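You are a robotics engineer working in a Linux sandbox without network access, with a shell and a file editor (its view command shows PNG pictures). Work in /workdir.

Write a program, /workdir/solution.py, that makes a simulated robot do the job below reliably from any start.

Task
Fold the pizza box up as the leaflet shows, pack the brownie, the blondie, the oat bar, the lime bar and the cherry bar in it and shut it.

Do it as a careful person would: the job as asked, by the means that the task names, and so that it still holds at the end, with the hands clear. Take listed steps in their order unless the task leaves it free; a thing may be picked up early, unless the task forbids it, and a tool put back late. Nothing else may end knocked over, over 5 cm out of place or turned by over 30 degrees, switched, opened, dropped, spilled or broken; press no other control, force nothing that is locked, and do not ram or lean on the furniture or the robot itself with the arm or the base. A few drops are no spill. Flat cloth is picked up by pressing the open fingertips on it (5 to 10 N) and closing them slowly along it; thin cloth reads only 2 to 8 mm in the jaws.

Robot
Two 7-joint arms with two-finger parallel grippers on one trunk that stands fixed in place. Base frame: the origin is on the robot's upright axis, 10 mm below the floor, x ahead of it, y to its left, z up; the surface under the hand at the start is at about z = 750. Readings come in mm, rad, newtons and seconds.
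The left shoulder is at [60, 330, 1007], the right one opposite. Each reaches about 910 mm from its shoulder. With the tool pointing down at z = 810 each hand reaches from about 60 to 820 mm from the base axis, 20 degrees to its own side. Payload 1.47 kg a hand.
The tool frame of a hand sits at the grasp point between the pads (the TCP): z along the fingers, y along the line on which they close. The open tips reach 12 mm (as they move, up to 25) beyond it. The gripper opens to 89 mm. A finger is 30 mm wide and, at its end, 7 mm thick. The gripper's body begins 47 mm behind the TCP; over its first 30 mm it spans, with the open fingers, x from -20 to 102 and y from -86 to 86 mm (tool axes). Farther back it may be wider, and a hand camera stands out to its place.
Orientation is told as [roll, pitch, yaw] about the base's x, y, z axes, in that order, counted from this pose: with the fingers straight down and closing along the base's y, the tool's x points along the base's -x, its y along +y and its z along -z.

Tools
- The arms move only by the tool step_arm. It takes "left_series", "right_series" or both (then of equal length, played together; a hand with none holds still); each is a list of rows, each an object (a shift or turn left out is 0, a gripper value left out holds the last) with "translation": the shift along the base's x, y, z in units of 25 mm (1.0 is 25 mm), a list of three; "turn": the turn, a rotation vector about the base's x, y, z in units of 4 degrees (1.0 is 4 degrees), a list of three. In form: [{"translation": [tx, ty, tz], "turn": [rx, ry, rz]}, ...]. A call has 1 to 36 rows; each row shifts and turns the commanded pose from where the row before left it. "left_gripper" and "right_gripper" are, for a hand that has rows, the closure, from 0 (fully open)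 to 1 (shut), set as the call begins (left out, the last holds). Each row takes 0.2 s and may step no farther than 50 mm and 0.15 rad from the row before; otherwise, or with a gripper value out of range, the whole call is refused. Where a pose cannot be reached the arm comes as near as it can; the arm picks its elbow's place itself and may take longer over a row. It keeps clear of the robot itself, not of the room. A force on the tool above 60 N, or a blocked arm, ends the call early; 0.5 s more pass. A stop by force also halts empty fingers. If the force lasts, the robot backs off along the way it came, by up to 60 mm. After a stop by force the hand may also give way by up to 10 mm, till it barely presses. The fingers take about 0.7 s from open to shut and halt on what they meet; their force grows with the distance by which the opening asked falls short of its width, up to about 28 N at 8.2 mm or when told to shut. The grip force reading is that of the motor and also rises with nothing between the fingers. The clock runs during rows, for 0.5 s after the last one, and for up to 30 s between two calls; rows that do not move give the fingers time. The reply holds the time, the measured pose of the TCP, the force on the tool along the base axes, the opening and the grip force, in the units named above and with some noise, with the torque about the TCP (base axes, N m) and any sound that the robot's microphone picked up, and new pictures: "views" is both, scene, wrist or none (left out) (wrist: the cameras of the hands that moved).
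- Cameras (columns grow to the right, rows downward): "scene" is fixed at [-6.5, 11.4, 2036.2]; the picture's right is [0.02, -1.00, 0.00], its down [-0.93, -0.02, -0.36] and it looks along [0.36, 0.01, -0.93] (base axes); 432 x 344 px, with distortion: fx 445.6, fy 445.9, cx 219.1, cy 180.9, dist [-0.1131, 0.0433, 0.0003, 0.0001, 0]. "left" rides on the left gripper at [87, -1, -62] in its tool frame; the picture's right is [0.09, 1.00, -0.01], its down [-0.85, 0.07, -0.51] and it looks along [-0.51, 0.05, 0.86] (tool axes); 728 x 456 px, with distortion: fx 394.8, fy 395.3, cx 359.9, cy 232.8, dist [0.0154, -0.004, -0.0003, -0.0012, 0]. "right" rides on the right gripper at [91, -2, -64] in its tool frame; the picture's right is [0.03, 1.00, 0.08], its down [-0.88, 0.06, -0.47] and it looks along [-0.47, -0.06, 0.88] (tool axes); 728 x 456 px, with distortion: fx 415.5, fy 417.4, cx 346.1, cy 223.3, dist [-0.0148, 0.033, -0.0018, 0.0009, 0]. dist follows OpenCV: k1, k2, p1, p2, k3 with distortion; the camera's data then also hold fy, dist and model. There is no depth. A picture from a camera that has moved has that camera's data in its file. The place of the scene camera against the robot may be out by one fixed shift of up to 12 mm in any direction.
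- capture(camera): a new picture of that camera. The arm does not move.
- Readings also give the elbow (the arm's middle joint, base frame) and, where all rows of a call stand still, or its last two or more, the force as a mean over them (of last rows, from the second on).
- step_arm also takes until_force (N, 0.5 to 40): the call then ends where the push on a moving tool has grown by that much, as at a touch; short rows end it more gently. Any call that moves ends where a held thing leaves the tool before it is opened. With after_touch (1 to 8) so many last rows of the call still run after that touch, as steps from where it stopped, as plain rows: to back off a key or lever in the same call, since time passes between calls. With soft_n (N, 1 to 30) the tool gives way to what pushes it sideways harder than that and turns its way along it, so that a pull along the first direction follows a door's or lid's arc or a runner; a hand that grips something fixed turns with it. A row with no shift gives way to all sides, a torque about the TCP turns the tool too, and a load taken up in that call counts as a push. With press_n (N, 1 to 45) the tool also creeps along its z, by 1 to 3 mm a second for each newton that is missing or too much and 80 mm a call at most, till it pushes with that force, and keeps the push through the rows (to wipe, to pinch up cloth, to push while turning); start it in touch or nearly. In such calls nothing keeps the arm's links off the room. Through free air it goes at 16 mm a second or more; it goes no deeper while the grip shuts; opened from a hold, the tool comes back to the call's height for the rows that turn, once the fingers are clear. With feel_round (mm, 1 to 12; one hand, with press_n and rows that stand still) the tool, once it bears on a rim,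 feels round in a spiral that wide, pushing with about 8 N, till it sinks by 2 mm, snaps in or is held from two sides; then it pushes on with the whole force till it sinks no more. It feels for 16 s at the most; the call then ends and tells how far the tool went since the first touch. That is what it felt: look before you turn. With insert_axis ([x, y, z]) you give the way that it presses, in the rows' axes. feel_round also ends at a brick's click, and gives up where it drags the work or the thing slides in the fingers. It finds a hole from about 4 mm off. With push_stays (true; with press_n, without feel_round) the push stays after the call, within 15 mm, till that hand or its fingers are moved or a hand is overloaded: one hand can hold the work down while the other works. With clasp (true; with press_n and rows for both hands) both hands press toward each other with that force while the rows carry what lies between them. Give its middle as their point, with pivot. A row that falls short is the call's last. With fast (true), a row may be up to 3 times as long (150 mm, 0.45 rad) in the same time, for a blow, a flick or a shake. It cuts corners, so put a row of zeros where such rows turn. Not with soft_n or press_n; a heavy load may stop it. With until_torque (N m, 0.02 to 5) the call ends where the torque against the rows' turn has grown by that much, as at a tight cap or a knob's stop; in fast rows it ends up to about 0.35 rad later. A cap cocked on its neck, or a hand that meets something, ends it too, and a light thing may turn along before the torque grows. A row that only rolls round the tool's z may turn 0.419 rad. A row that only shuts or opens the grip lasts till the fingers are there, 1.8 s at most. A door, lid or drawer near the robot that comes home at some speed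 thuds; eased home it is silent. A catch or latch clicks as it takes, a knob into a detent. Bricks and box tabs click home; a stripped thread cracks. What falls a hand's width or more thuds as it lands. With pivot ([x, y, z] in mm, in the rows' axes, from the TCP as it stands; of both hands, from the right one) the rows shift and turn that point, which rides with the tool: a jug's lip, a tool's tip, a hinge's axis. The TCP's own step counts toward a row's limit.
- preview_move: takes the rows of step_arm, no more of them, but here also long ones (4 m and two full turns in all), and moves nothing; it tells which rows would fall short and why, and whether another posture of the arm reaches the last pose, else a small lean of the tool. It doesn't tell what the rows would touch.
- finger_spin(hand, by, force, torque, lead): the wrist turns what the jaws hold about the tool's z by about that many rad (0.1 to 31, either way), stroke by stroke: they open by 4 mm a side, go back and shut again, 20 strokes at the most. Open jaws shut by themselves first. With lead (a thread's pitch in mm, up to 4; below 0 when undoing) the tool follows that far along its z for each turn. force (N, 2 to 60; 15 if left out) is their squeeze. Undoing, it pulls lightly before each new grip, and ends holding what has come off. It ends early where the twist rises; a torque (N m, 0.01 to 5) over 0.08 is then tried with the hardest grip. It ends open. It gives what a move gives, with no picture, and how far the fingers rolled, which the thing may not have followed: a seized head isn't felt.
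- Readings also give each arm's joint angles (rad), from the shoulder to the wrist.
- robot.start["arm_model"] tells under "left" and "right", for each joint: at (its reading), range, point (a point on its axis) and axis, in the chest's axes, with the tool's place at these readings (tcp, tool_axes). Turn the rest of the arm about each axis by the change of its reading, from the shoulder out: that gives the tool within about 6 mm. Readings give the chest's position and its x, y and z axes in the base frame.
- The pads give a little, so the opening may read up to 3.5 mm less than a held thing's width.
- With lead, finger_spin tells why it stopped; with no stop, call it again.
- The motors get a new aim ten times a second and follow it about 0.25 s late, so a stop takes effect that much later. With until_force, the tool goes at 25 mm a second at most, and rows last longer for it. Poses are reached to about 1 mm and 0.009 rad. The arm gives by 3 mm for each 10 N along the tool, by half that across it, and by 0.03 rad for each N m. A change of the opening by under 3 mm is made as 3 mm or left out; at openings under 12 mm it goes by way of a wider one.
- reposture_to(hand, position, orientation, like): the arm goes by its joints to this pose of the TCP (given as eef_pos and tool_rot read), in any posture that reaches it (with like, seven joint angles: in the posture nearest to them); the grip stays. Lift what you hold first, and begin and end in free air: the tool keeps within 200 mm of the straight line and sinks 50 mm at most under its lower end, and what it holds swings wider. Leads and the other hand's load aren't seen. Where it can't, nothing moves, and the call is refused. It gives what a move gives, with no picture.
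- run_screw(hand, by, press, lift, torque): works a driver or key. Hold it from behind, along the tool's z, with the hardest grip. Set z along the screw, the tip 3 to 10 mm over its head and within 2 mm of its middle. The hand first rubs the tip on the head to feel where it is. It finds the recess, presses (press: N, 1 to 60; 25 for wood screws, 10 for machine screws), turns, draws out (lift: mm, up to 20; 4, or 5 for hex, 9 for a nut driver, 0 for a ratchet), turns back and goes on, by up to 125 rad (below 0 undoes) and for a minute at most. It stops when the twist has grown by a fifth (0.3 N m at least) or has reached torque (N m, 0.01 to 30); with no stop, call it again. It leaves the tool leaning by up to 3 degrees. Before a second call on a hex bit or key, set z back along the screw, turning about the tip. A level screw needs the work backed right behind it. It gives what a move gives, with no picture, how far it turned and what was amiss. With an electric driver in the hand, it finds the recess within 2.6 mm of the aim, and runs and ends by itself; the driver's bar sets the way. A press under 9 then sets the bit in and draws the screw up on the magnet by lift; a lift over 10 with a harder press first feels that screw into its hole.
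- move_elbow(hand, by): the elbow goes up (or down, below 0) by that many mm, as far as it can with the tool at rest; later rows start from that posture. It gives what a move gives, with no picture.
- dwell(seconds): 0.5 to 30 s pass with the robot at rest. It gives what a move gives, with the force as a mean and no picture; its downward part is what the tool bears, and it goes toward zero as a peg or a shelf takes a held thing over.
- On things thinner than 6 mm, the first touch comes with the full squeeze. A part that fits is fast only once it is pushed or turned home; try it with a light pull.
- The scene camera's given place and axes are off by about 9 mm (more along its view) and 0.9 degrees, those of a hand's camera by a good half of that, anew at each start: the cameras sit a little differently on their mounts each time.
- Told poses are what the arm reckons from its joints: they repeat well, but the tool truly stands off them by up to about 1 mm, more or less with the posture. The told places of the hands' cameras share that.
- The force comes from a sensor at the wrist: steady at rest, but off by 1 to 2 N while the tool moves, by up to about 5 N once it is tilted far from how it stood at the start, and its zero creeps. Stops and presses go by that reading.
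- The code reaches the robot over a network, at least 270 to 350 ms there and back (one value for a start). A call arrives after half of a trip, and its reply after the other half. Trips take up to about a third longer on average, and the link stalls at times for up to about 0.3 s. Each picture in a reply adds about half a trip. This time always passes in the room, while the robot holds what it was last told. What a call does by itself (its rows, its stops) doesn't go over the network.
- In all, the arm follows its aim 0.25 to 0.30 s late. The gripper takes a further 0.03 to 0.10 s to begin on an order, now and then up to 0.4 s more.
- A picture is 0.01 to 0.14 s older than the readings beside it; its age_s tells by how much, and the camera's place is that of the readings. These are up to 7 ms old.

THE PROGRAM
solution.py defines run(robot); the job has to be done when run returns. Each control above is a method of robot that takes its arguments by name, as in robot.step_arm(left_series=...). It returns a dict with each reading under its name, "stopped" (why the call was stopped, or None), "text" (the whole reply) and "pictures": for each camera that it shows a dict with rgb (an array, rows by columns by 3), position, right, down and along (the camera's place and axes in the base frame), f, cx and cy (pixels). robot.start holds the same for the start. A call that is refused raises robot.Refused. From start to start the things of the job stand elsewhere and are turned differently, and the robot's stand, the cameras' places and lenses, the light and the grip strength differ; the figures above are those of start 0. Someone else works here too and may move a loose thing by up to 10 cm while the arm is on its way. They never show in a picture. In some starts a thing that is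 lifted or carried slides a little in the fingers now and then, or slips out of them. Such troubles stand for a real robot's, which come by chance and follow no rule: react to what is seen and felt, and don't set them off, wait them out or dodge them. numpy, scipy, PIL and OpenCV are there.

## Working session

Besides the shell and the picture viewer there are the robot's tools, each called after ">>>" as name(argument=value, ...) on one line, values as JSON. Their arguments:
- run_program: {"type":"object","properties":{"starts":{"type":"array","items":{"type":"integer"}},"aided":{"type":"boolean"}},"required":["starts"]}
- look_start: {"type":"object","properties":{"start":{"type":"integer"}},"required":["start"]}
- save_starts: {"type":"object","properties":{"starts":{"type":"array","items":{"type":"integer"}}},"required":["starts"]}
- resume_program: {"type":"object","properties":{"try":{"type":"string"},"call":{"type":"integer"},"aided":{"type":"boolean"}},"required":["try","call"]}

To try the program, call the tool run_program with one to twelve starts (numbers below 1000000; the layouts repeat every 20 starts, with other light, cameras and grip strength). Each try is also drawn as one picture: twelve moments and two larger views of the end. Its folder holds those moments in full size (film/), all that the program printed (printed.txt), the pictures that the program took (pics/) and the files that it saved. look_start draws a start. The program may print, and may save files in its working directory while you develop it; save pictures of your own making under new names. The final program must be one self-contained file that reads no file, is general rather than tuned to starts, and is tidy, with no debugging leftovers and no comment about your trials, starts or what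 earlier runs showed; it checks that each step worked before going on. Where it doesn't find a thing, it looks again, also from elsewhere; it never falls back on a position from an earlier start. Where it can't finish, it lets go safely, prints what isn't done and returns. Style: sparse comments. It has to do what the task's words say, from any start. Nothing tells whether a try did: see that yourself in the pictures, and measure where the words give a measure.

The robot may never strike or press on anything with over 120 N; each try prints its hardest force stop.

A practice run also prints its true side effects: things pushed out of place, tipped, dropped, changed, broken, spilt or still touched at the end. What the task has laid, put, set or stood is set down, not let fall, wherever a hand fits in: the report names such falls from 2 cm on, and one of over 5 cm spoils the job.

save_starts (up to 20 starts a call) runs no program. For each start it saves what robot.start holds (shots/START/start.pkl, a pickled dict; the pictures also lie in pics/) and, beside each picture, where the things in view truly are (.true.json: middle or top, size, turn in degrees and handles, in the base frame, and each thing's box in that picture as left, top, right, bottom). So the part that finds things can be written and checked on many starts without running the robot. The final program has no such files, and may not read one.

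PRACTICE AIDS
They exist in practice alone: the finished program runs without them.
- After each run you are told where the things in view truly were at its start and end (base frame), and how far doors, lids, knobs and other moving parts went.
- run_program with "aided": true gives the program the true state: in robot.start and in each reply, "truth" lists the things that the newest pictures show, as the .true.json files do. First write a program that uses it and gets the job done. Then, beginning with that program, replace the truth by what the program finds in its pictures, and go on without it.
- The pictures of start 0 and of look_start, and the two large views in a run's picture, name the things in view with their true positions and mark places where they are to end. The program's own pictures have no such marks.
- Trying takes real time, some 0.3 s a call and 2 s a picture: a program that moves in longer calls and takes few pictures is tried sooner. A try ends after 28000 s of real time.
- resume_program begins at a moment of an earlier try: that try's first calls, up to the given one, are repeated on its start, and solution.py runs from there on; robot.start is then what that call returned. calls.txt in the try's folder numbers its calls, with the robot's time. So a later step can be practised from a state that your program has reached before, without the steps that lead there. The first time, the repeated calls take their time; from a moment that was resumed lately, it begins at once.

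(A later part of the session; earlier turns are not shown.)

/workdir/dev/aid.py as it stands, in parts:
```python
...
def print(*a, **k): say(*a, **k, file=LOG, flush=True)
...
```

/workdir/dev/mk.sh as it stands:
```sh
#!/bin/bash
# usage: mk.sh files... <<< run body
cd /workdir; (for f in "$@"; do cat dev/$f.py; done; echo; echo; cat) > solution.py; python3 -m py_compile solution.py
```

View /workdir/v/inside.png

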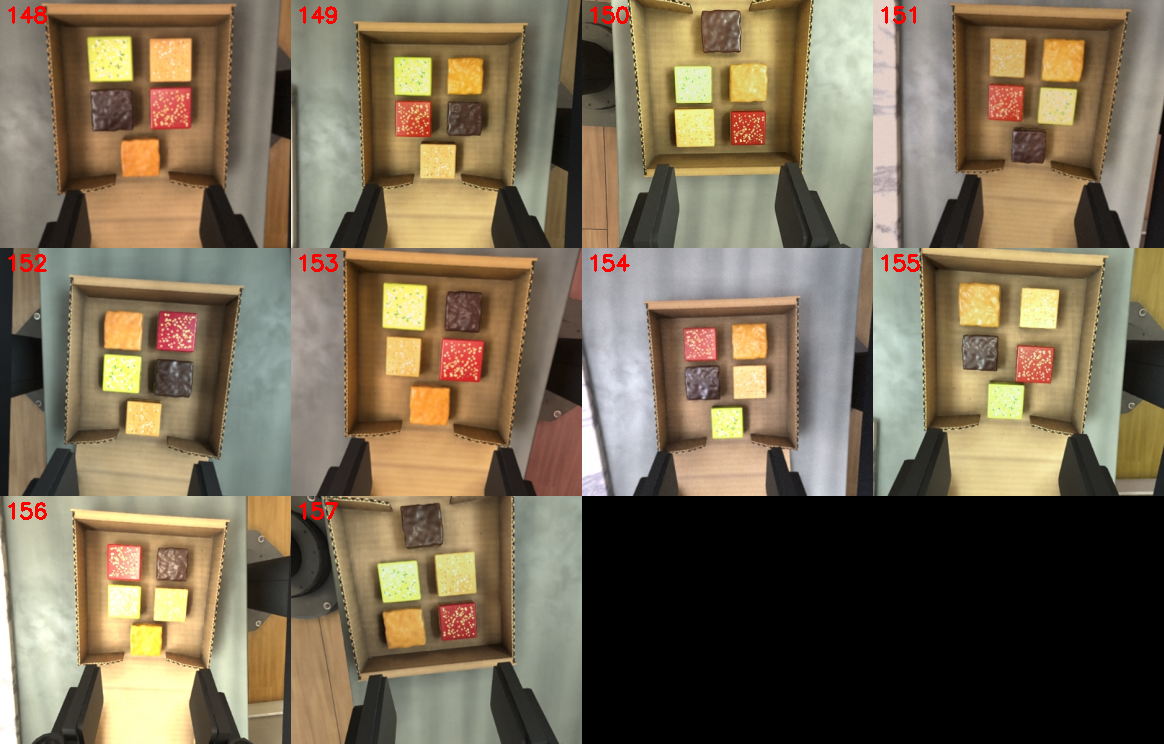

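```bash
cd /workdir; cat dev/pack.py; ls runs/156_start153; cat runs/156_start153/printed.txt
```

```text
BARS = 5
SLOTS = [(-31, 5), (31, 5), (-31, -47), (31, -47), (0, 58), *product((-35, -31, 0, 31, 35), range(-50, 55, 4))]
CARRY = 70
WATCH = {'left': vec(550, 340, 1100, 3, 10, 255), 'right': vec(520, -420, 1100, 3, -12, -255)}


def hand_points(opening):
    """Corners of the fingers, the gripper's body and its camera, in tool axes."""
    tip, half = tip_reach(opening), opening / 2
    parts = [(x, half + out, tip - back) for x in (-15, 0, 15) for out, back in ((0, 0), (7, 0), (9, 15), (16, 22), (22, 40))]
    parts += [(x, half + 42, -47) for x in (-20, 20)] + [(x, 25, z) for x, z in ((102, -47), (120, -80), (-45, -110))]
    return np.array([(x, s * y, z) for x, y, z in parts for s in (-1, 1)])


class Grasp:
    """A hold on two sides of a bar, with the fingertips at a height over its foot; the hand may lean away from its camera."""

    def __init__(self, hand, bar, yaw, lean, height):
        self.hand, self.bar, self.yaw, self.lean, self.height = hand, bar, yaw, lean, height
        self.opening = bar.size[0] + 14

    def pose(self, place, yaw):
        """The pose that holds the bar level with its foot at place."""
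        return Frame(*place, yaw).pose((-4 * sind(self.lean), 0, self.height + 15 * sind(self.lean)),
                                       lean=(self.lean, 0), opening=self.bar.size[0])

    def above(self, height):
        return self.pose(self.bar.place + (0, 0, height), self.yaw)


class Job(Folding):
    def __init__(self, robot):
        super().__init__(robot)
        self.contents, self.under_way = [], False

    @property
    def packed(self):
        return [Block(*self.box.world(place), self.box.yaw + yaw, size) for place, yaw, size in self.contents]

    def count_in(self, bar):
        self.contents.append((self.box.local(bar.place), bar.frame.yaw - self.box.yaw, bar.size))
        self.under_way = False

    def bar_at(self, views, spot):
        """The bar near this spot, on the slab or on the table."""
        high, low = (fit_bar(views, vec(*spot[:2], self.box.origin[2] + foot)) for foot in (SLAB_HEIGHT, 0))
        in_line = abs(self.slab.frame.local(high.place)[0]) < 42
        return high if high.quality - low.quality > (-0.2 if in_line else 0.1) else low

    def loose_bars(self, attempt):
        x, aside = ((430, 210), (500, 130), (460, 320))[attempt % 3]
        self.arms.park({hand: vec(x, aside * s, 1070, 9, 0, 0) for hand, s in SIGN.items()}, FULL_OPEN)
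        views, bars, missing = self.locate(), [], BARS - len(self.packed)
        for view in views:
            view.tray = self.box
        near = (self.slab.distance(TABLE) < 170) & (self.leaflet.local(lifted(TABLE, 0))[..., 0] < -10)
        for spot in bar_spots(views, self.slab, near & ~covered(self.box, self.folds, 10), missing + 4):
            bar = self.bar_at(views, spot)
            if bar.quality > 0.5 and inside_tray(self.box, bar.place) < 0 and all(other.distance(bar.place) > 10 for other in bars):
                bars.append(bar)
        return sorted(bars, key=lambda bar: -bar.quality)[:missing]

    def glance(self):
        """Looks whether the box has been moved; a small shift is put down to the poorer view."""
        before = self.box
        with suppress(Failure):
            self.locate(doubt=0.08)
        if np.linalg.norm(self.box.origin - before.origin) < 8:
            self.box = before

    def newcomer(self, hand):
        """Looks into the box from above for a bar that isn't counted yet."""
        a = self.arms
        a.both({**WATCH, hand: Frame(*self.box.origin, a.aim[hand][5]).pose((35, 0, 200), lean=(20, 0))})
        self.glance()
        return bar_in_tray(*self.look([hand]), self.box, self.packed)

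    def clearance(self, grasp, bars):
        pose = grasp.above(0)
        points = pose[:3] + hand_points(grasp.opening) @ axes_of(pose).T
        x, y, z = self.box.local(points).T
        rim_height = 53 + np.maximum(0, y - FLOOR_Y) * self.lid_height() / 260
        gaps = [0.5 * z - self.leaflet.local(points)[:, 0] - 8,
                np.max([np.abs(x) - 90, np.abs(y - 110) - 205, z - rim_height, inside_tray(self.box, points)], 0) - 3]
        gaps += [np.maximum(block.distance(points), 3 * (points[:, 2] - block.place[2] - block.size[2]))
                 for block in (self.slab, *bars) if block is not grasp.bar]
        return np.min(gaps)

    def choose_grasp(self, wanted, bars):
        a, options = self.arms, [(-np.inf, 0, None)]
        for bar, (hand, s), quarter, lean, height in product(wanted, SIGN.items(), range(4), (0, 10, 18, 26, 34), (4, 14)):
            azimuth = a.azimuth(hand, bar.place)
            twist = (s * (bar.frame.yaw + 90 * quarter - azimuth)) % 360
            grasp = Grasp(hand, bar, azimuth + s * twist, lean, height)
            pose = grasp.above(0)
            stretch = np.linalg.norm(pose[:2] - 260 * axes_of(pose)[:2, 2] - a.shoulder(hand))
            gap = self.clearance(grasp, bars)
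            if 25 < twist < 325 and stretch < 695 and gap > -3:
                merit = min(gap, 10) - height / 2 - lean / 8 - stretch / 100 - abs(twist - 180) / 300
                options.append((merit, len(options), grasp))
        return max(options)[2]

    def free_slot(self):
        bars, taken = self.packed, vec(*product((-23, 0, 23), repeat=2), *product((-34, 34), (-15, 0, 15)))

        def room(slot):
            return min([2] + [bar.distance(self.box.world(lifted(taken + slot, 0))).min() for bar in bars])

        slot = max(SLOTS, key=room)
        if room(slot) < -2:
            raise Failure('no place is free in the box')
        return slot

    def squeeze(self, grasp):
        """Shuts the fingers just far enough to carry the bar; they make a small step only by way of a wider opening."""
        a = self.arms
        for opening in grasp.bar.size[0] - vec(0.8, 2.4, 4, 5.5):
            a.grip(grasp.hand, opening + 6)
            force = np.median([a.grip(grasp.hand, opening) for _ in range(4)][1:])
            self.note('grip %.1f:%.1f' % (opening - grasp.bar.size[0], force))
            if force > 1.75:
                return
        if not self.holds(grasp.hand):
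            raise Failure('the fingers found no bar')

    def holds(self, hand):
        return self.arms.last[hand + '_grasp_force'] > 0.45

    def pick(self, grasp):
        a, hand, F = self.arms, grasp.hand, self.box
        midway = F.world((*np.clip(F.local(grasp.bar.place)[:2], -150, (110, 150)), 230))
        a.both({**WATCH, hand: grasp.pose(midway, grasp.yaw)}, openings={hand: grasp.opening})
        a.move(hand, grasp.above(150), grasp.above(60))
        if inside_tray(F, grasp.bar.place) < 0:
            bar = self.bar_at(self.look(tray=F), grasp.bar.place)
            self.note('hover', bar=bar)
            if bar.quality < 0.5 or np.linalg.norm((bar.place - grasp.bar.place)[:2]) > 12:
                raise Failure('the bar is no longer where it was seen')
            grasp.yaw += wrap(bar.frame.yaw - grasp.yaw, 90)
            grasp.bar = bar
        a.move(hand, grasp.above(28))
        a.settle(hand)
        a.move(hand, grasp.above(0), until_force=4)
        self.squeeze(grasp)

    def set_down(self, grasp, place, yaw):
        a, hand = self.arms, grasp.hand
        a.move(hand, grasp.pose(place + (0, 0, 62), yaw), grasp.pose(place + (0, 0, 33), yaw), step=12)
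        a.settle(hand)
        a.move(hand, grasp.pose(place, yaw), touch=True, until_force=6)
        self.note('set')
        if a.measured(hand)[2] - grasp.pose(place, yaw)[2] > 8 or not self.holds(hand):
            raise Failure('the bar was not set down')
        a.grip(hand, a.opening(hand) + 8)
        a.move(hand, grasp.pose(place + (0, 0, 37), yaw), step=10)
        a.move(hand, grasp.pose(place + (0, 0, 127), yaw))

    def carry_in(self, grasp, x, y):
        a, hand, F = self.arms, grasp.hand, self.box
        off_lid = grasp.lean > 5 and y > 10
        yaw = (270 if off_lid else 90) if hand == self.rear else (-90 if off_lid else -270)
        start = F.local(grasp.bar.place)
        a.move(hand, grasp.above(CARRY - start[2]), grasp.pose(F.world((min(start[0], 170), 0, CARRY)), grasp.yaw), step=20)
        turns = np.linspace(grasp.yaw, F.yaw + F.mirror * yaw, 6)
        a.move(hand, *[grasp.pose(F.world((x, min(y, 10), CARRY)), t) for t in turns],
               grasp.pose(F.world((x, y, CARRY)), turns[-1]), step=20)
        self.glance()
        self.set_down(grasp, self.box.world((x, y, CARD)), self.box.yaw + F.mirror * yaw)

    def pack_bar(self, attempt):
        def astray(bar):
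            return np.abs(self.box.local(bar.place)[:2] - slot).max() + abs(wrap(bar.frame.yaw - self.box.yaw, 90)) / 4 > 8

        a, slot, outside = self.arms, self.free_slot(), self.loose_bars(attempt)
        stray = self.under_way and len(outside + self.packed) < BARS and self.newcomer(self.front)
        grasp = self.choose_grasp([stray] if stray else outside, outside + self.packed)
        if stray and not (grasp and astray(stray)):
            return self.count_in(stray)
        if not grasp:
            raise Failure('no bar can be reached' if outside else 'no more bars are to be seen')
        self.pick(grasp)
        self.under_way = True
        try:
            self.carry_in(grasp, *slot)
        except Failure:
            if self.holds(grasp.hand):
                self.lift(grasp.hand)
                a.move(grasp.hand, grasp.above(80), step=20)
                self.set_down(grasp, grasp.bar.place, grasp.yaw)
            raise
        seen = self.newcomer(grasp.hand)
        self.note('packed' if seen else 'UNSEEN', bar=seen)
        if seen and astray(seen):
            raise Failure('the bar lies off its place')
        self.count_in(Block(*self.box.world((*slot, CARD)), self.box.yaw, grasp.bar.size))
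calls.txt
film
film.png
pics
printed.txt
solution.py
The box is folded, packed and shut.
```

```bash
cd /workdir && sed -n 1,5p runs/156_start153/calls.txt; grep -n "gripper" runs/156_start153/calls.txt | wc -l; sed -n 335,600p runs/156_start153/calls.txt | cut -c1-170
```

```text
1 1.7 s reposture_to
2 3.5 s reposture_to
3 5.1 s step_arm
4 5.4 s capture
5 5.8 s capture
0
335 718.2 s capture
336 718.6 s capture
337 722.5 s step_arm
338 724.2 s step_arm
339 726.4 s step_arm
340 727.6 s step_arm
341 729.6 s step_arm
342 731.8 s step_arm
343 736.3 s step_arm
344 739.9 s step_arm
345 744.2 s dwell
346 747.6 s step_arm
347 750.0 s step_arm
348 754.2 s step_arm
349 755.5 s reposture_to
350 761.1 s step_arm
351 761.4 s capture
352 761.9 s capture
353 762.3 s capture
354 773.4 s step_arm
355 774.4 s step_arm
356 775.9 s reposture_to
357 777.4 s reposture_to
358 777.7 s capture
359 778.1 s capture
360 778.6 s capture
361 790.2 s step_arm
362 792.4 s step_arm
363 792.7 s capture
364 793.2 s capture
365 793.6 s capture
366 795.3 s step_arm
367 797.3 s step_arm
368 798.5 s step_arm
369 799.8 s step_arm
370 800.8 s step_arm
371 801.8 s step_arm
372 802.9 s step_arm
373 805.7 s step_arm
374 812.0 s step_arm
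375 812.2 s capture
376 812.7 s capture
377 813.2 s capture
378 815.2 s step_arm
379 817.9 s step_arm
380 819.1 s step_arm
381 820.7 s step_arm
382 822.1 s step_arm
383 823.7 s step_arm
384 824.0 s capture
385 824.4 s capture
386 824.9 s capture
387 825.6 s capture
388 834.3 s step_arm
389 835.4 s step_arm
390 836.6 s reposture_to
391 836.9 s capture
392 837.4 s capture
393 837.8 s capture
394 849.3 s step_arm
395 851.8 s step_arm
396 852.1 s capture
397 852.5 s capture
398 853.0 s capture
399 854.7 s step_arm
400 856.7 s step_arm
401 858.0 s step_arm
402 859.8 s step_arm
403 860.8 s step_arm
404 861.8 s step_arm
405 862.9 s step_arm
406 863.9 s step_arm
407 864.9 s step_arm
408 866.6 s step_arm
409 867.7 s step_arm
410 868.7 s step_arm
411 869.7 s step_arm
412 870.8 s step_arm
413 872.0 s step_arm
414 873.7 s step_arm
415 874.7 s step_arm
416 875.8 s step_arm
417 876.8 s step_arm
418 877.9 s step_arm
419 879.1 s step_arm
420 880.3 s step_arm
421 881.4 s step_arm
422 882.4 s step_arm
423 883.4 s step_arm
424 885.6 s step_arm
425 893.0 s step_arm
426 893.4 s capture
427 893.9 s capture
428 894.3 s capture
429 896.3 s step_arm
430 898.6 s step_arm
431 899.8 s step_arm
432 901.5 s step_arm
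433 902.9 s step_arm
434 904.5 s step_arm
435 904.8 s capture
436 905.2 s capture
437 905.7 s capture
438 906.3 s capture
439 915.0 s step_arm
440 916.0 s step_arm
441 917.5 s reposture_to
442 917.8 s capture
443 918.3 s capture
444 918.7 s capture
445 930.0 s step_arm
446 932.4 s step_arm
447 932.7 s capture
448 933.1 s capture
449 933.6 s capture
450 935.2 s step_arm
451 937.2 s step_arm
452 938.5 s step_arm
453 939.7 s step_arm
454 940.8 s step_arm
455 941.8 s step_arm
456 942.8 s step_arm
457 943.8 s step_arm
458 945.9 s step_arm
459 946.9 s step_arm
460 947.9 s step_arm
461 948.9 s step_arm
462 950.5 s step_arm
463 952.5 s step_arm
464 953.6 s step_arm
465 954.6 s step_arm
466 955.6 s step_arm
467 956.7 s step_arm
468 957.7 s step_arm
469 959.5 s step_arm
470 960.6 s step_arm
471 961.6 s step_arm
472 962.6 s step_arm
473 967.0 s step_arm
474 972.3 s step_arm
475 972.6 s capture
476 973.1 s capture
477 973.5 s capture
478 975.5 s step_arm
479 977.7 s step_arm
480 978.9 s step_arm
481 980.5 s step_arm
482 981.9 s step_arm
483 983.4 s step_arm
484 983.7 s capture
485 984.1 s capture
486 984.6 s capture
487 985.2 s capture
488 993.8 s step_arm
489 994.1 s capture
490 994.6 s capture
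491 995.1 s capture
492 1005.2 s step_arm
493 1007.6 s step_arm
494 1007.9 s capture
495 1008.4 s capture
496 1008.8 s capture
497 1010.3 s step_arm
498 1012.5 s step_arm
499 1013.7 s step_arm
500 1015.5 s step_arm
501 1016.6 s step_arm
502 1017.6 s step_arm
503 1018.6 s step_arm
504 1021.6 s step_arm
505 1027.2 s step_arm
506 1027.5 s capture
507 1028.0 s capture
508 1028.4 s capture
509 1030.4 s step_arm
510 1032.4 s step_arm
511 1033.7 s step_arm
512 1035.3 s step_arm
513 1036.7 s step_arm
514 1038.2 s step_arm
515 1038.5 s capture
516 1039.0 s capture
517 1039.5 s capture
518 1040.1 s capture
519 1048.5 s step_arm
520 1049.9 s reposture_to
521 1050.2 s capture
522 1050.7 s capture
523 1051.2 s capture
524 1061.3 s step_arm
525 1063.7 s step_arm
526 1064.0 s capture
527 1064.5 s capture
528 1064.9 s capture
529 1067.4 s step_arm
530 1070.1 s step_arm
531 1071.3 s step_arm
532 1072.6 s step_arm
533 1073.6 s step_arm
534 1074.6 s step_arm
535 1075.6 s step_arm
536 1077.8 s step_arm
537 1085.9 s step_arm
538 1086.9 s step_arm
539 1087.2 s capture
540 1087.7 s capture
541 1088.2 s capture
542 1090.1 s step_arm
543 1092.2 s step_arm
544 1093.5 s step_arm
545 1095.1 s step_arm
546 1096.6 s step_arm
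547 1098.0 s step_arm
548 1098.3 s capture
549 1098.8 s capture
550 1099.2 s capture
551 1099.8 s capture
552 1106.3 s step_arm
553 1107.5 s reposture_to
554 1108.8 s reposture_to
555 1114.5 s step_arm
556 1115.9 s reposture_to
557 1117.3 s step_arm
558 1117.6 s capture
559 1118.1 s capture
560 1118.5 s capture
561 1128.0 s step_arm
562 1129.5 s step_arm
563 1130.5 s step_arm
564 1131.5 s step_arm
565 1132.6 s step_arm
566 1133.6 s step_arm
567 1134.8 s step_arm
568 1136.6 s step_arm
569 1138.6 s step_arm
570 1140.4 s step_arm
571 1144.6 s step_arm
572 1152.7 s step_arm
573 1153.9 s step_arm
574 1155.7 s step_arm
575 1159.8 s step_arm
576 1161.2 s step_arm
577 1162.4 s step_arm
578 1164.0 s step_arm
579 1165.5 s step_arm
580 1166.5 s step_arm
581 1167.5 s step_arm
582 1168.6 s step_arm
583 1170.8 s step_arm
584 1173.7 s step_arm
585 1175.1 s step_arm
586 1177.1 s step_arm
587 1179.5 s step_arm
588 1181.2 s step_arm
589 1185.9 s dwell
590 1190.2 s step_arm
591 1192.2 s step_arm
592 1194.8 s step_arm
593 1199.0 s step_arm
594 1200.6 s step_arm
595 1202.8 s step_arm
596 1203.1 s capture
597 1203.6 s capture
598 1204.0 s capture
```

```bash
cd /workdir && cat dev/core.py
```

```text
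from contextlib import suppress
from functools import lru_cache
from itertools import product

import cv2
import numpy as np
from scipy.optimize import least_squares
from scipy.spatial.transform import Rotation

HANDS = ('left', 'right')
DOWN = np.diag([-1.0, 1.0, -1.0])
FULL_OPEN = 88.8
JOINT_GIVE = np.array([0.56, 0.95, 1.57, 1.41, 0.75, 1.03, 1.0]) * 1e-6  # rad per N mm


def vec(*a):
    return np.array(a, float)


def sind(a):
    return np.sin(np.radians(a))


def cosd(a):
    return np.cos(np.radians(a))


def turn(v):
    """Rotation matrix of a rotation vector in degrees."""
    return cv2.Rodrigues(np.radians(np.asarray(v, float)))[0]


def wrap(a, period=360.0):
    return (a + period / 2) % period - period / 2


# A pose is [x, y, z, lean_x, lean_y, yaw]: the TCP, where the tool's top leans to, and its unwrapped yaw.
def axes_of(pose):
    return turn([-pose[4], pose[3], 0]) @ turn([0, 0, pose[5]]) @ DOWN


def tip_reach(opening):
    return np.sqrt(55.0 ** 2 - (opening / 2 - 8.9) ** 2) - 30.1


class Failure(Exception):
    pass


class Frame:
    """Table frame at a thing; with mirror -1 its y axis is flipped."""

    def __init__(self, x, y, z, yaw, mirror=1):
        self.origin, self.yaw, self.mirror = vec(x, y, z), yaw, mirror
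        self.axes = turn([0, 0, yaw]) @ np.diag([1.0, mirror, 1.0])

    def world(self, p):
        return np.asarray(p, float) @ self.axes.T + self.origin

    def local(self, p):
        return (np.asarray(p, float) - self.origin) @ self.axes

    def pose(self, p, yaw=0.0, lean=(0, 0), off=(0, 0), opening=0.0):
        """Pose that puts a fingertip point at p; off is that point's offset, in this frame, for an upright tool."""
        lean = self.axes[:2, :2] @ lean
        arm = turn([-lean[1], lean[0], 0]) @ self.axes @ vec(*off, -tip_reach(opening))
        return vec(*(self.world(p) - arm), *lean, self.yaw + self.mirror * yaw)


class Arms:
    def __init__(self, robot):
        self.robot = robot
        self.last, self.level = robot.start, 750.0
        self.aim = {h: self.measured(h) for h in HANDS}

    def measured(self, hand):
        m = Rotation.from_euler('xyz', self.last[hand + '_tool_rot']).as_matrix()
        up = m[:, 2]
        lean = up[:2] / max(np.hypot(*up[:2]), 1e-9) * np.degrees(np.arctan2(np.hypot(*up[:2]), up[2]))
        flat = turn([lean[1], -lean[0], 0]) @ m
        middle = 140 if hand == 'left' else -140
        yaw = middle + wrap(np.degrees(np.arctan2(flat[1, 0], flat[0, 0])) - middle)
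        return vec(*self.last[hand + '_eef_pos'], *lean, yaw)

    def force(self, hand):
        return vec(*self.last[hand + '_wrist_force'])

    def opening(self, hand):
        return self.last[hand + '_opening']

    def tip(self, hand):
        pose = self.measured(hand)
        return pose[:3] + axes_of(pose)[:, 2] * tip_reach(self.opening(hand))

    def chain(self, hand, angles):
        """The joints' points and axes, the TCP and the tool's axes at these joint angles."""
        model = self.robot.start['arm_model'][hand]
        spin, shift, points, axes = np.eye(3), vec(*self.robot.start['chest position']), [], []
        for point, axis, at, now in zip(model['point'], model['axis'], model['at'], angles):
            points.append(spin @ point + shift)
            axes.append(spin @ axis)
            joint = turn(axes[-1] * np.degrees(now - at))
            spin, shift = joint @ spin, joint @ (shift - points[-1]) + points[-1]
        return np.array(points), np.array(axes), spin @ model['tcp'] + shift, spin @ np.transpose(model['tool_axes'])

    def give(self, hand, force):
        """How far a force on the fingertips moves the hand off its aim, as a pose difference."""
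        points, axes, tcp, _ = self.chain(hand, self.last[hand + '_joint angles'])
        jacobian = np.hstack([np.cross(axes, tcp - points), axes]).T
        load = np.r_[force, np.cross(axes_of(self.aim[hand])[:, 2] * 22, force)]
        d = jacobian @ (JOINT_GIVE * (load @ jacobian)) + load * vec(0.18, 0.18, 0.24, 3e-5, 3e-5, 3e-5)
        return vec(*d[:3], *np.degrees([d[4], -d[3], d[5]]))

    def play(self, paths, openings=None, touch=False, **options):
        """Runs equally long lists of poses, one row each. Tells whether a wanted touch ended them."""
        count = len(next(iter(paths.values())))
        for first in range(0, count, 36):
            args = dict(options)
            for hand, path in paths.items():
                rows = []
                for pose in path[first:first + 36]:
                    spin = Rotation.from_matrix(axes_of(pose) @ axes_of(self.aim[hand]).T).as_rotvec(degrees=True)
                    rows.append({'translation': ((pose[:3] - self.aim[hand][:3]) / 25).tolist(),
                                 'turn': (spin / 4).tolist()})
                    self.aim[hand] = pose
                args[hand + '_series'] = rows
                if openings and openings.get(hand) is not None:
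                    args[hand + '_gripper'] = float(np.clip(1 - openings[hand] / FULL_OPEN, 0, 1))
            self.last = self.robot.step_arm(**args)
            short = [h for h in paths if h + ' hand out of reach' in self.last['text']]
            self.aim.update({h: self.measured(h) for h in (HANDS if self.last['stopped'] else short)})
            if touch and self.last['stopped']:
                return True
            if self.last['stopped'] or short:
                raise Failure(self.last['stopped'] or 'a pose is out of reach')
        return False

    def move(self, hand, *poses, opening=None, **options):
        return self.both(*[{hand: pose} for pose in poses], openings={hand: opening}, **options)

    def grip(self, hand, opening):
        for _ in range(4):
            if not self.move(hand, self.aim[hand], opening=opening, touch=True):
                return self.last[hand + '_grasp_force']
        raise Failure(self.last['stopped'])

    def bear(self, hand, force):
        """Corrects the aim of a hand that presses down, so that it does so with this force."""
        here = self.measured(hand)
        lag = here - self.aim[hand] + self.give(hand, vec(0, 0, force - self.force(hand)[2]))
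        self.move(hand, here - lag * 33 / max(33, np.linalg.norm(lag[:3])), step=5)

    def settle(self, *hands):
        """Takes the free hands' small offsets from their aims out of the moves that follow."""
        self.aim.update({hand: self.measured(hand) for hand in hands})

    def both(self, *stations, step=40.0, openings=None, swing=25, **options):
        """Moves both hands in step through stations, each a dict of poses."""
        paths, here = {h: [] for h in stations[0]}, dict(self.aim)
        for station in stations:
            d = {h: station[h] - here[h] for h in paths}
            n = max(1, *(int(np.ceil(max(np.linalg.norm(v[:3]) / step, np.linalg.norm(v[3:]) / 7.5))) for v in d.values()))
            for h in paths:
                paths[h] += [here[h] + d[h] * i / n for i in range(1, n + 1)]
            here = station
        for earliest in (0, 6) * ('left' in paths):
            row = self.elbow_pause([self.aim['left']] + paths['left'], earliest, swing)
            if row is not None:
                if self.play({h: path[:row] for h, path in paths.items()}, openings, **options):
                    return True
                paths = {h: path[row:] for h, path in paths.items()}
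                with suppress(self.robot.Refused):
                    self.reposture('left', self.aim['left'])
        return self.play(paths, openings, **options)

    def elbow_pause(self, path, earliest, swing):
        """The row in free air at which the left elbow has to be drawn in, if the path would swing it toward the wall."""
        q = vec(*self.last['left_joint angles'])
        free = [row for row, pose in enumerate(path) if pose[2] > self.level + 108 and row >= earliest]
        for i, pose in enumerate(path if free else ()):
            points, axes, tcp, tool = self.chain('left', q)
            miss = np.r_[pose[:3] - tcp, Rotation.from_matrix(axes_of(pose) @ tool.T).as_rotvec()]
            q += miss @ np.linalg.pinv(np.hstack([np.cross(axes, tcp - points), axes]))
            if self.chain('left', q)[0][3, 1] > points[0, 1] + swing:
                return min(free, key=lambda row: abs(row - i))
        return None

    def azimuth(self, hand, p):
        d = p[:2] - self.shoulder(hand)
        return np.degrees(np.arctan2(d[1], d[0]))

    def shoulder(self, hand):
        return self.chain(hand, [0])[0][0, :2]

    def park(self, poses, opening):
        """Goes to high poses and raises the elbows, which wander as the hands move."""
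        self.both(poses, openings=dict.fromkeys(HANDS, opening))
        for hand in HANDS:
            if abs(self.last[hand + '_joint angles'][2]) > 0.1:
                with suppress(self.robot.Refused):
                    self.reposture(hand, poses[hand])

    def reposture(self, hand, pose):
        """Goes to pose with the elbow up, and no farther left than the left shoulder."""
        s, azimuth = (-1 if hand == 'left' else 1), self.azimuth(hand, pose)

        def misses(q):
            points, _, tcp, tool = self.chain(hand, q)
            out = max(0, points[3, 1] - self.shoulder('left')[1])
            return np.r_[(tcp - pose[:3]) / 30, 10 * (tool - axes_of(pose)).ravel(), q[2], out / 20, (q - guess) / 50]

        guess = vec(s * np.radians(azimuth), 0, 0, 1.9, 0, 1.2, np.radians(s * (azimuth - pose[5])) - np.pi)
        like = least_squares(misses, guess).x
        angles = Rotation.from_matrix(axes_of(pose) @ DOWN).as_euler('xyz')
        self.last = self.robot.reposture_to(hand=hand, position=pose[:3].tolist(), orientation=angles.tolist(), like=like.tolist())
        self.aim[hand] = pose
```

```bash
cd /workdir; for r in 146 147 148; do echo == $r; cat runs/${r}_*/printed.txt | cut -c1-230 | head -30; done
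```

```text
== 146
3.5:3.3/11.6,0.1! 5.6:5.3/2.1,2.2 
3:2.7/0.2,0.1 5.6:5.0/1.3,1.7 
2.5:2.1/0.0,0.1 5.6:5.0/0.6,0.5 
2.2:1.9/0.1,0.0 5.6:5.3/1.2,1.3 
2:2.7/0.1,0.1 5.6:5.0/0.5,0.8 
2:2.1/0.0,0.2 5.6:4.5/1.1,0.9 
1.8:1.9/0.1,0.0 5.6:5.3/0.9,1.6 
1.5:1.3/0.1,0.0 5.6:5.0/1.2,0.8 
1.2:1.0/0.1,0.1 5.6:5.3/1.4,1.2 
1:1.3/0.2,0.1 5.6:5.0/1.4,1.0 
0.7:1.0/0.1,0.2 5.6:5.9/0.5,0.2! 
0.4:0.7/0.1,0.0 5.6:5.9/0.2,0.1 
2:1.9/0.1,0.1 5.6:5.9/0.1,0.0 
1.5:1.9/0.1,0.0 5.6:5.9/0.1,0.0 
1:0.7/0.0,0.1 5.6:5.9/0.0,0.1 
0.7:0.7/0.2,0.0 5.6:5.9/0.0,0.0 
== 147
1025.3 56.0 0.0 [0.0, -0.1, 0.4] [688.8, 64.7, 782.8] 
1027.2 38.9 11.6 [0.0, 0.1, 2.3] [688.4, 64.3, 783.2] 
['time_s: 1027.2', "left joints allow a turn about the tool's z of: [2.094, -4.712]"]
None None None None None 
None None None None None 
None None None None None 
1029.6 37.7 0.1 [0.0, 0.4, 0.3] [688.2, 64.4, 782.2] stopped in row 1 (left hand): the held thing left the tool; the commanded pose is now the measured one
1030.6 37.7 0.1 [0.0, 0.3, 0.2] [688.2, 64.4, 782.1] 
== 148
6: 1.3s 3.0/7.9 z1.0 1.1s 3.0/7.6 z1.5 1.1s 3.0/7.5 z1.4
5.5: 2.0s 3.0/7.8 z0.5 1.1s 3.0/7.2 z0.4 1.1s 3.0/7.1 z0.4
5: 1.5s 2.7/6.2 z0.9 1.1s 2.7/6.2 z1.1 1.0s 2.7/5.9 z1.1
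4.5: 1.3s 2.1/4.1 z0.8 1.1s 2.1/4.1 z1.1 1.0s 2.1/4.2 z1.1
4: 1.3s 2.1/3.1 z1.0 1.1s 2.1/3.5 z1.0 1.1s 2.1/3.4 z1.0
3.7: 1.8s 2.1/4.6 z0.7 1.1s 2.1/4.8 z0.6 1.1s 2.1/4.8 z0.6
3.5: 1.3s 2.1/3.7 z1.0 1.2s 2.1/3.4 z1.4 1.1s 2.1/3.9 z1.4
3.2: 1.5s 1.9/2.7 z0.9 1.0s 1.9/3.3 z1.0 1.1s 1.9/4.0 z1.1
3: 1.3s 1.9/3.1 z0.7 1.1s 1.9/2.6 z0.8 1.1s 1.9/2.6 z0.8
2.7: 1.3s 1.9/2.7 z0.9 1.1s 1.9/3.0 z1.1 1.1s 1.9/2.2 z1.4
2.4: 1.3s 3.3/20.1 z0.3 0.8s 1.9/0.6 z0.0* 1.1s 2.1/1.0 z-0.1
2: 1.3s 1.9/1.3 z0.2 1.1s 1.9/1.7 z0.1 1.0s 1.9/1.1 z0.1
```

```bash
cd /workdir && cat dev/t_band.txt; cat dev/mka.sh; cat dev/st.py; cat dev/at_128.txt; cat dev/main.py
```

```text
class Lab(Dev):
    def squeeze(self, g):
        a, h = self.arms, g.hand
        t = min([t for n, t in self.T.items() if n.endswith(('bar', 'ie'))], key=lambda t: np.linalg.norm(g.bar.place[:2] - t['centre'][:2]))
        w = t['size'][0]; soft = t['name'] == 'brownie'; rows = []
        for d in (np.arange(11, 3, -.3) if soft else np.arange(7, 1.4, -.22)):
            f = a.grip(h, w - d); o = w - a.opening(h); f2 = f
            odd = rows and (f > rows[-1][3] + 3.5 or o > d + .7 or f < rows[-1][3] * .3)
            if odd: a.grip(h, w - d); f2 = a.grip(h, w - d)
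            rows.append((d, o, f, f2))
            a.grip(h, g.opening + np.random.uniform(-2, 1))
            if f2 < .4: break
        OUT.append((t['name'], h, w, g.bar.size[0], rows))
        a.move(h, g.above(40), g.above(150))
OUT = []
def run(robot):
    j = Lab(robot); j.survey(0)
    bars = j.loose_bars(0)
    for b in bars:
        g = j.choose_grasp([b], bars)
        try:
            if g: j.pick(g)
        except Failure as e: say(str(e)[:60]); j.recover(1)
        j.arms.park({hand: vec(430, 210 * s, 1070, 9, 0, 0) for hand, s in SIGN.items()}, FULL_OPEN)
    pickle.dump(OUT, open('band.pkl', 'wb')); pickle.dump(REC, open('rec.pkl', 'wb'))
#!/bin/bash
cd /workdir; dev/mk.sh core model view see bars spot scene fold pack main dbg aid
# usage: st.py run index -> STATE literal on stdout; the call number of that look on stderr
import sys,pickle,re,numpy as np
np.set_printoptions(legacy='1.25')
r=pickle.load(open(f'/workdir/runs/{sys.argv[1]}/rec.pkl','rb'))[int(sys.argv[2])]
print('STATE =',repr(dict(state=r['state'],folds=r['folds'],box=r['box'],mounts={c:m.tolist() for c,m in r['mounts'].items()})))
L=open(f'/workdir/runs/{sys.argv[1]}/calls.txt').read().split('\n')
print(r['stage'],r['time'],[l[:70] for l in L if (m:=re.search(r'([\d.]+) ?s',l)) and abs(float(m[1])-r['time'])<1.3],file=sys.stderr)
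def run(robot):
    j = restore(robot, STATE); a = j.arms
    z = j.box.origin[2]
    j.look(); j.box = true_frame(j.T, z); j.springy = ['back']
    j.folds.update({'near side': 92, 'far side': 92, 'front': 90, 'top': 90, 'inner': 90, 'near wing': 101, 'far wing': 101, 'back': 9, 'lid': 5, 'flap': 51,
                    'near back ear': 95, 'far back ear': 95, 'near front ear': 95, 'far front ear': 95})
    j.count_in(Block(*j.box.world((-31, 5, CARD)), j.box.yaw, (44.5, 44.5, 22)))
    dev_run(j, 11, 99, 5)


STEPS = [('find the box', 'survey'), ('crease the sides', 'crease_sides'), ('fold the sides up', 'fold_sides'),
         ('fold the ears in', 'fold_ears'), ('fold the front wall up', 'crease_front'), ('lock the inner wall', 'lock_front'),
         ('crease the wings', 'crease_wings'), ('fold the back wall up', 'raise_back'),
         ('fold the flap in', 'fold_flap'), ('fold the wings in', 'fold_wings'),
         *[(f'pack bar {i + 1}', 'pack_bar') for i in range(BARS)], ('shut the lid', 'shut_lid')]
ATTEMPTS = 5


def carry_out(job, title, step):
    for attempt in range(ATTEMPTS):
        try:
            if attempt:
                job.recover(attempt)
            job.make_room()
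            getattr(job, step)(attempt)
            return True
        except (Failure, job.robot.Refused) as error:
            print(f'{title}: {error}')
    return False


def run(robot):
    job = Job(robot)
    for i, (title, step) in enumerate(STEPS):
        if not carry_out(job, title, step):
            job.withdraw()
            print('Not done:', ', '.join(title for title, _ in STEPS[i:]))
            return
    print('The box is folded, packed and shut.')
```

```bash
cd /workdir && grep -n -A22 "def squeeze" dev/old_pack5.py; cat > solution.py <<'E'
def run(robot):
    s = robot.start
    print(s['time_s'], [(s[h + '_opening'], s[h + '_grasp_force']) for h in ('left', 'right')], s['stopped'])
E
```

```text
115:    def squeeze(self, grasp):
116-        """Shuts the fingers in small steps till they hold the bar lightly; a soft bar gets three touches at most."""
117-        a, touches = self.arms, 0
118-        for opening in grasp.bar.size[0] + np.arange(3.2, -9, -1.3):
119-            force = a.grip(grasp.hand, opening)
120-            if force > 0.25:
121-                force = np.median([force, a.grip(grasp.hand, opening), a.grip(grasp.hand, opening)])
122-            self.note('grip %.1f:%.1f' % (opening - grasp.bar.size[0], force))
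123-            touches += force > 0.45
124-            if force > 1.7 or touches == 3:
125-                return
126-            a.grip(grasp.hand, opening + 3.1)
127-        raise Failure('the fingers found no bar')
128-
129-    def holds(self, hand):
130-        return self.arms.last[hand + '_grasp_force'] > 0.45
131-
132-    def pick(self, grasp):
133-        a, hand, F = self.arms, grasp.hand, self.box
134-        midway = F.world((*np.clip(F.local(grasp.bar.place)[:2], -150, (110, 150)), 230))
135-        a.both({**WATCH, hand: grasp.pose(midway, grasp.yaw)}, openings={hand: grasp.opening})
136-        a.move(hand, grasp.above(150), grasp.above(60))
137-        if inside_tray(F, grasp.bar.place) < 0:
```

>>> resume_program(try="156_start153", call=403)

```text
start 153: the program ran to its end; ended at 861 s after 0 calls; force stops 0; side effects: the hand isn't clear of blondie; picture: runs/157_start153/film.png
truly, at the start (base frame, mm): pizza box middle [380.0, -63.0, 732.0], turned -5.0 degrees; brownie middle [650.0, 147.0, 754.0], turned -28.0 degrees; pizza box inside top [380.0, -61.0, 733.0], turned -5.0 degrees; blondie middle [621.0, -104.0, 753.0], turned -115.0 degrees; oat bar middle [628.0, -31.0, 754.0], turned -113.0 degrees; lime bar middle [638.0, 56.0, 753.0], turned -81.0 degrees; cherry bar middle [610.0, -183.0, 753.0], turned -163.0 degrees; pizza box back wall middle [390.0, 52.0, 732.0], turned to -0.0 degrees (shut 90.0, open 0.0); pizza box lid middle [400.0, 162.0, 732.0], turned to 0.0 degrees (shut 90.0, open 0.0); pizza box front wall middle [370.0, -179.0, 732.0], turned to -0.0 degrees (shut 90.0, open 0.0); pizza box right front ear middle [480.0, -190.0, 732.0], turned to -0.0 degrees (shut 90.0, open 0.0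); pizza box wall top middle [368.0, -206.0, 732.0], turned to -0.0 degrees (shut 90.0, open 0.0); pizza box inner wall middle [365.0, -233.0, 732.0], turned to 0.0 degrees (shut 90.0, open 0.0); pizza box left back ear middle [280.0, 61.0, 732.0], turned to 0.0 degrees (shut 90.0, open 0.0); pizza box left lid wing middle [300.0, 174.0, 732.0], turned to 0.0 degrees (shut 90.0, open 0.0); pizza box right lid wing middle [500.0, 157.0, 732.0], turned to 0.0 degrees (shut 90.0, open 0.0)
truly, at the end (base frame, mm): pizza box middle [405.0, -56.0, 732.0], turned 0.0 degrees; brownie middle [650.0, 147.0, 754.0], turned -28.0 degrees; pizza box inside top [405.0, -54.0, 733.0], turned 0.0 degrees; blondie middle [621.0, -103.0, 753.0], turned -116.0 degrees; oat bar middle [628.0, -31.0, 754.0], turned -113.0 degrees; lime bar middle [638.0, 56.0, 753.0], turned -81.0 degrees; cherry bar middle [373.0, -52.0, 744.0], turned 90.0 degrees; marble slab middle [632.0, -19.0, 736.0], turned -98.0 degrees; pizza box right side middle [491.0, -56.0, 756.0], turned to 91.5 degrees (shut 90.0, open 0.0); pizza box right front ear middle [462.0, -144.0, 755.0], turned to 89.6 degrees (shut 90.0, open 0.0); pizza box right back ear middle [464.0, 30.0, 755.0], turned to 94.4 degrees (shut 90.0, open 0.0); pizza box inner wall middle [405.0, -141.0, 756.0], turned to 85.1 degrees (shut 90.0, open 0.0); pizza box wall top middle [405.0, -144.0, 780.0], turned to 94.0 degrees (shut 90.0, open 0.0); pizza box front wall middle [405.0, -148.0, 756.0], turned to 89.4 degrees (shut 90.0, open 0.0); box leaflet middle [837.0, 25.0, 863.0], turned -98.0 degrees; pizza box back wall middle [405.0, 60.0, 736.0], turned to 10.5 degrees (shut 90.0, open 0.0)
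truly, parts that move: pizza box back wall turns from 90 (shut) to 0 (open) degrees: -0 at the start, -0.2 to 10.5 on the way, 10.5 at the end; pizza box lid turns from 90 (shut) to 0 (open) degrees: 0 at the start, 0 to 24.1 on the way, 3.9 at the end; pizza box front wall turns from 90 (shut) to 0 (open) degrees: -0 at the start, -0 to 91.3 on the way, 89.4 at the end; pizza box right front ear turns from 90 (shut) to 0 (open) degrees: -0 at the start, -78.9 to 170.7 on the way, 89.6 at the end; pizza box wall top turns from 90 (shut) to 0 (open) degrees: -0 at the start, -0 to 95 on the way, 94 at the end; pizza box inner wall turns from 90 (shut) to 0 (open) degrees: 0 at the start, 0 to 109 on the way, 85.1 at the end; pizza box left back ear turns from 90 (shut) to 0 (open) degrees: 0 at the start, -78.9 to 168.4 on the way, 94.8 at the end; pizza box left lid wing turns from 90 (shut) to 0 (open) degrees: 0 at the start, 0 to 172 on the way, 100.3 at the end
860.8 [(88.8, 0.1), (40.5, 0.1)] None
```

>>> resume_program(try="156_start153", call=408)

```text
start 153: the program ran to its end; ended at 867 s after 0 calls; force stops 0; side effects: blondie broken; blondie is still touched; picture: runs/158_start153/film.png
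truly, at the start (base frame, mm): pizza box middle [380.0, -63.0, 732.0], turned -5.0 degrees; brownie middle [650.0, 147.0, 754.0], turned -28.0 degrees; pizza box inside top [380.0, -61.0, 733.0], turned -5.0 degrees; blondie middle [621.0, -104.0, 753.0], turned -115.0 degrees; oat bar middle [628.0, -31.0, 754.0], turned -113.0 degrees; lime bar middle [638.0, 56.0, 753.0], turned -81.0 degrees; cherry bar middle [610.0, -183.0, 753.0], turned -163.0 degrees; pizza box back wall middle [390.0, 52.0, 732.0], turned to -0.0 degrees (shut 90.0, open 0.0); pizza box lid middle [400.0, 162.0, 732.0], turned to 0.0 degrees (shut 90.0, open 0.0); pizza box front wall middle [370.0, -179.0, 732.0], turned to -0.0 degrees (shut 90.0, open 0.0); pizza box right front ear middle [480.0, -190.0, 732.0], turned to -0.0 degrees (shut 90.0, open 0.0); pizza box wall top middle [368.0, -206.0, 732.0], turned to -0.0 degrees (shut 90.0, open 0.0); pizza box inner wall middle [365.0, -233.0, 732.0], turned to 0.0 degrees (shut 90.0, open 0.0); pizza box left back ear middle [280.0, 61.0, 732.0], turned to 0.0 degrees (shut 90.0, open 0.0); pizza box left lid wing middle [300.0, 174.0, 732.0], turned to 0.0 degrees (shut 90.0, open 0.0); pizza box right lid wing middle [500.0, 157.0, 732.0], turned to 0.0 degrees (shut 90.0, open 0.0)
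truly, at the end (base frame, mm): pizza box middle [405.0, -56.0, 732.0], turned 0.0 degrees; brownie middle [650.0, 147.0, 754.0], turned -28.0 degrees; pizza box inside top [405.0, -54.0, 733.0], turned 0.0 degrees; blondie middle [621.0, -103.0, 753.0], turned -116.0 degrees; oat bar middle [628.0, -31.0, 754.0], turned -113.0 degrees; lime bar middle [638.0, 56.0, 753.0], turned -81.0 degrees; cherry bar middle [373.0, -52.0, 744.0], turned 90.0 degrees; marble slab middle [632.0, -19.0, 736.0], turned -98.0 degrees; pizza box right side middle [491.0, -56.0, 756.0], turned to 91.5 degrees (shut 90.0, open 0.0); pizza box right back ear middle [464.0, 30.0, 755.0], turned to 94.4 degrees (shut 90.0, open 0.0); pizza box inner wall middle [405.0, -141.0, 756.0], turned to 85.1 degrees (shut 90.0, open 0.0); pizza box wall top middle [405.0, -144.0, 780.0], turned to 94.0 degrees (shut 90.0, open 0.0); pizza box front wall middle [405.0, -148.0, 756.0], turned to 89.4 degrees (shut 90.0, open 0.0); box leaflet middle [837.0, 25.0, 863.0], turned -98.0 degrees; pizza box back wall middle [405.0, 60.0, 736.0], turned to 10.5 degrees (shut 90.0, open 0.0); pizza box right lid wing middle [484.0, 165.0, 781.0], turned to 100.2 degrees (shut 90.0, open 0.0)
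truly, parts that move: pizza box back wall turns from 90 (shut) to 0 (open) degrees: -0 at the start, -0 to 10.5 on the way, 10.5 at the end; pizza box lid turns from 90 (shut) to 0 (open) degrees: 0 at the start, 0 to 0 on the way, 0 at the end; pizza box front wall turns from 90 (shut) to 0 (open) degrees: -0 at the start, -0 to 89.4 on the way, 89.4 at the end; pizza box right front ear turns from 90 (shut) to 0 (open) degrees: -0 at the start, -0 to -0 on the way, -0 at the end; pizza box wall top turns from 90 (shut) to 0 (open) degrees: -0 at the start, -0 to 94 on the way, 94 at the end; pizza box inner wall turns from 90 (shut) to 0 (open) degrees: 0 at the start, 0 to 85.1 on the way, 85.1 at the end; pizza box left back ear turns from 90 (shut) to 0 (open) degrees: 0 at the start, 0 to 0 on the way, 0 at the end; pizza box left lid wing turns from 90 (shut) to 0 (open) degrees: 0 at the start, 0 to 0 on the way, 0 at the end
866.6 [(88.8, 0.1), (38.7, 0.1)] stopped in row 1 (right hand): the held thing left the tool; the commanded pose is now the measured one
```

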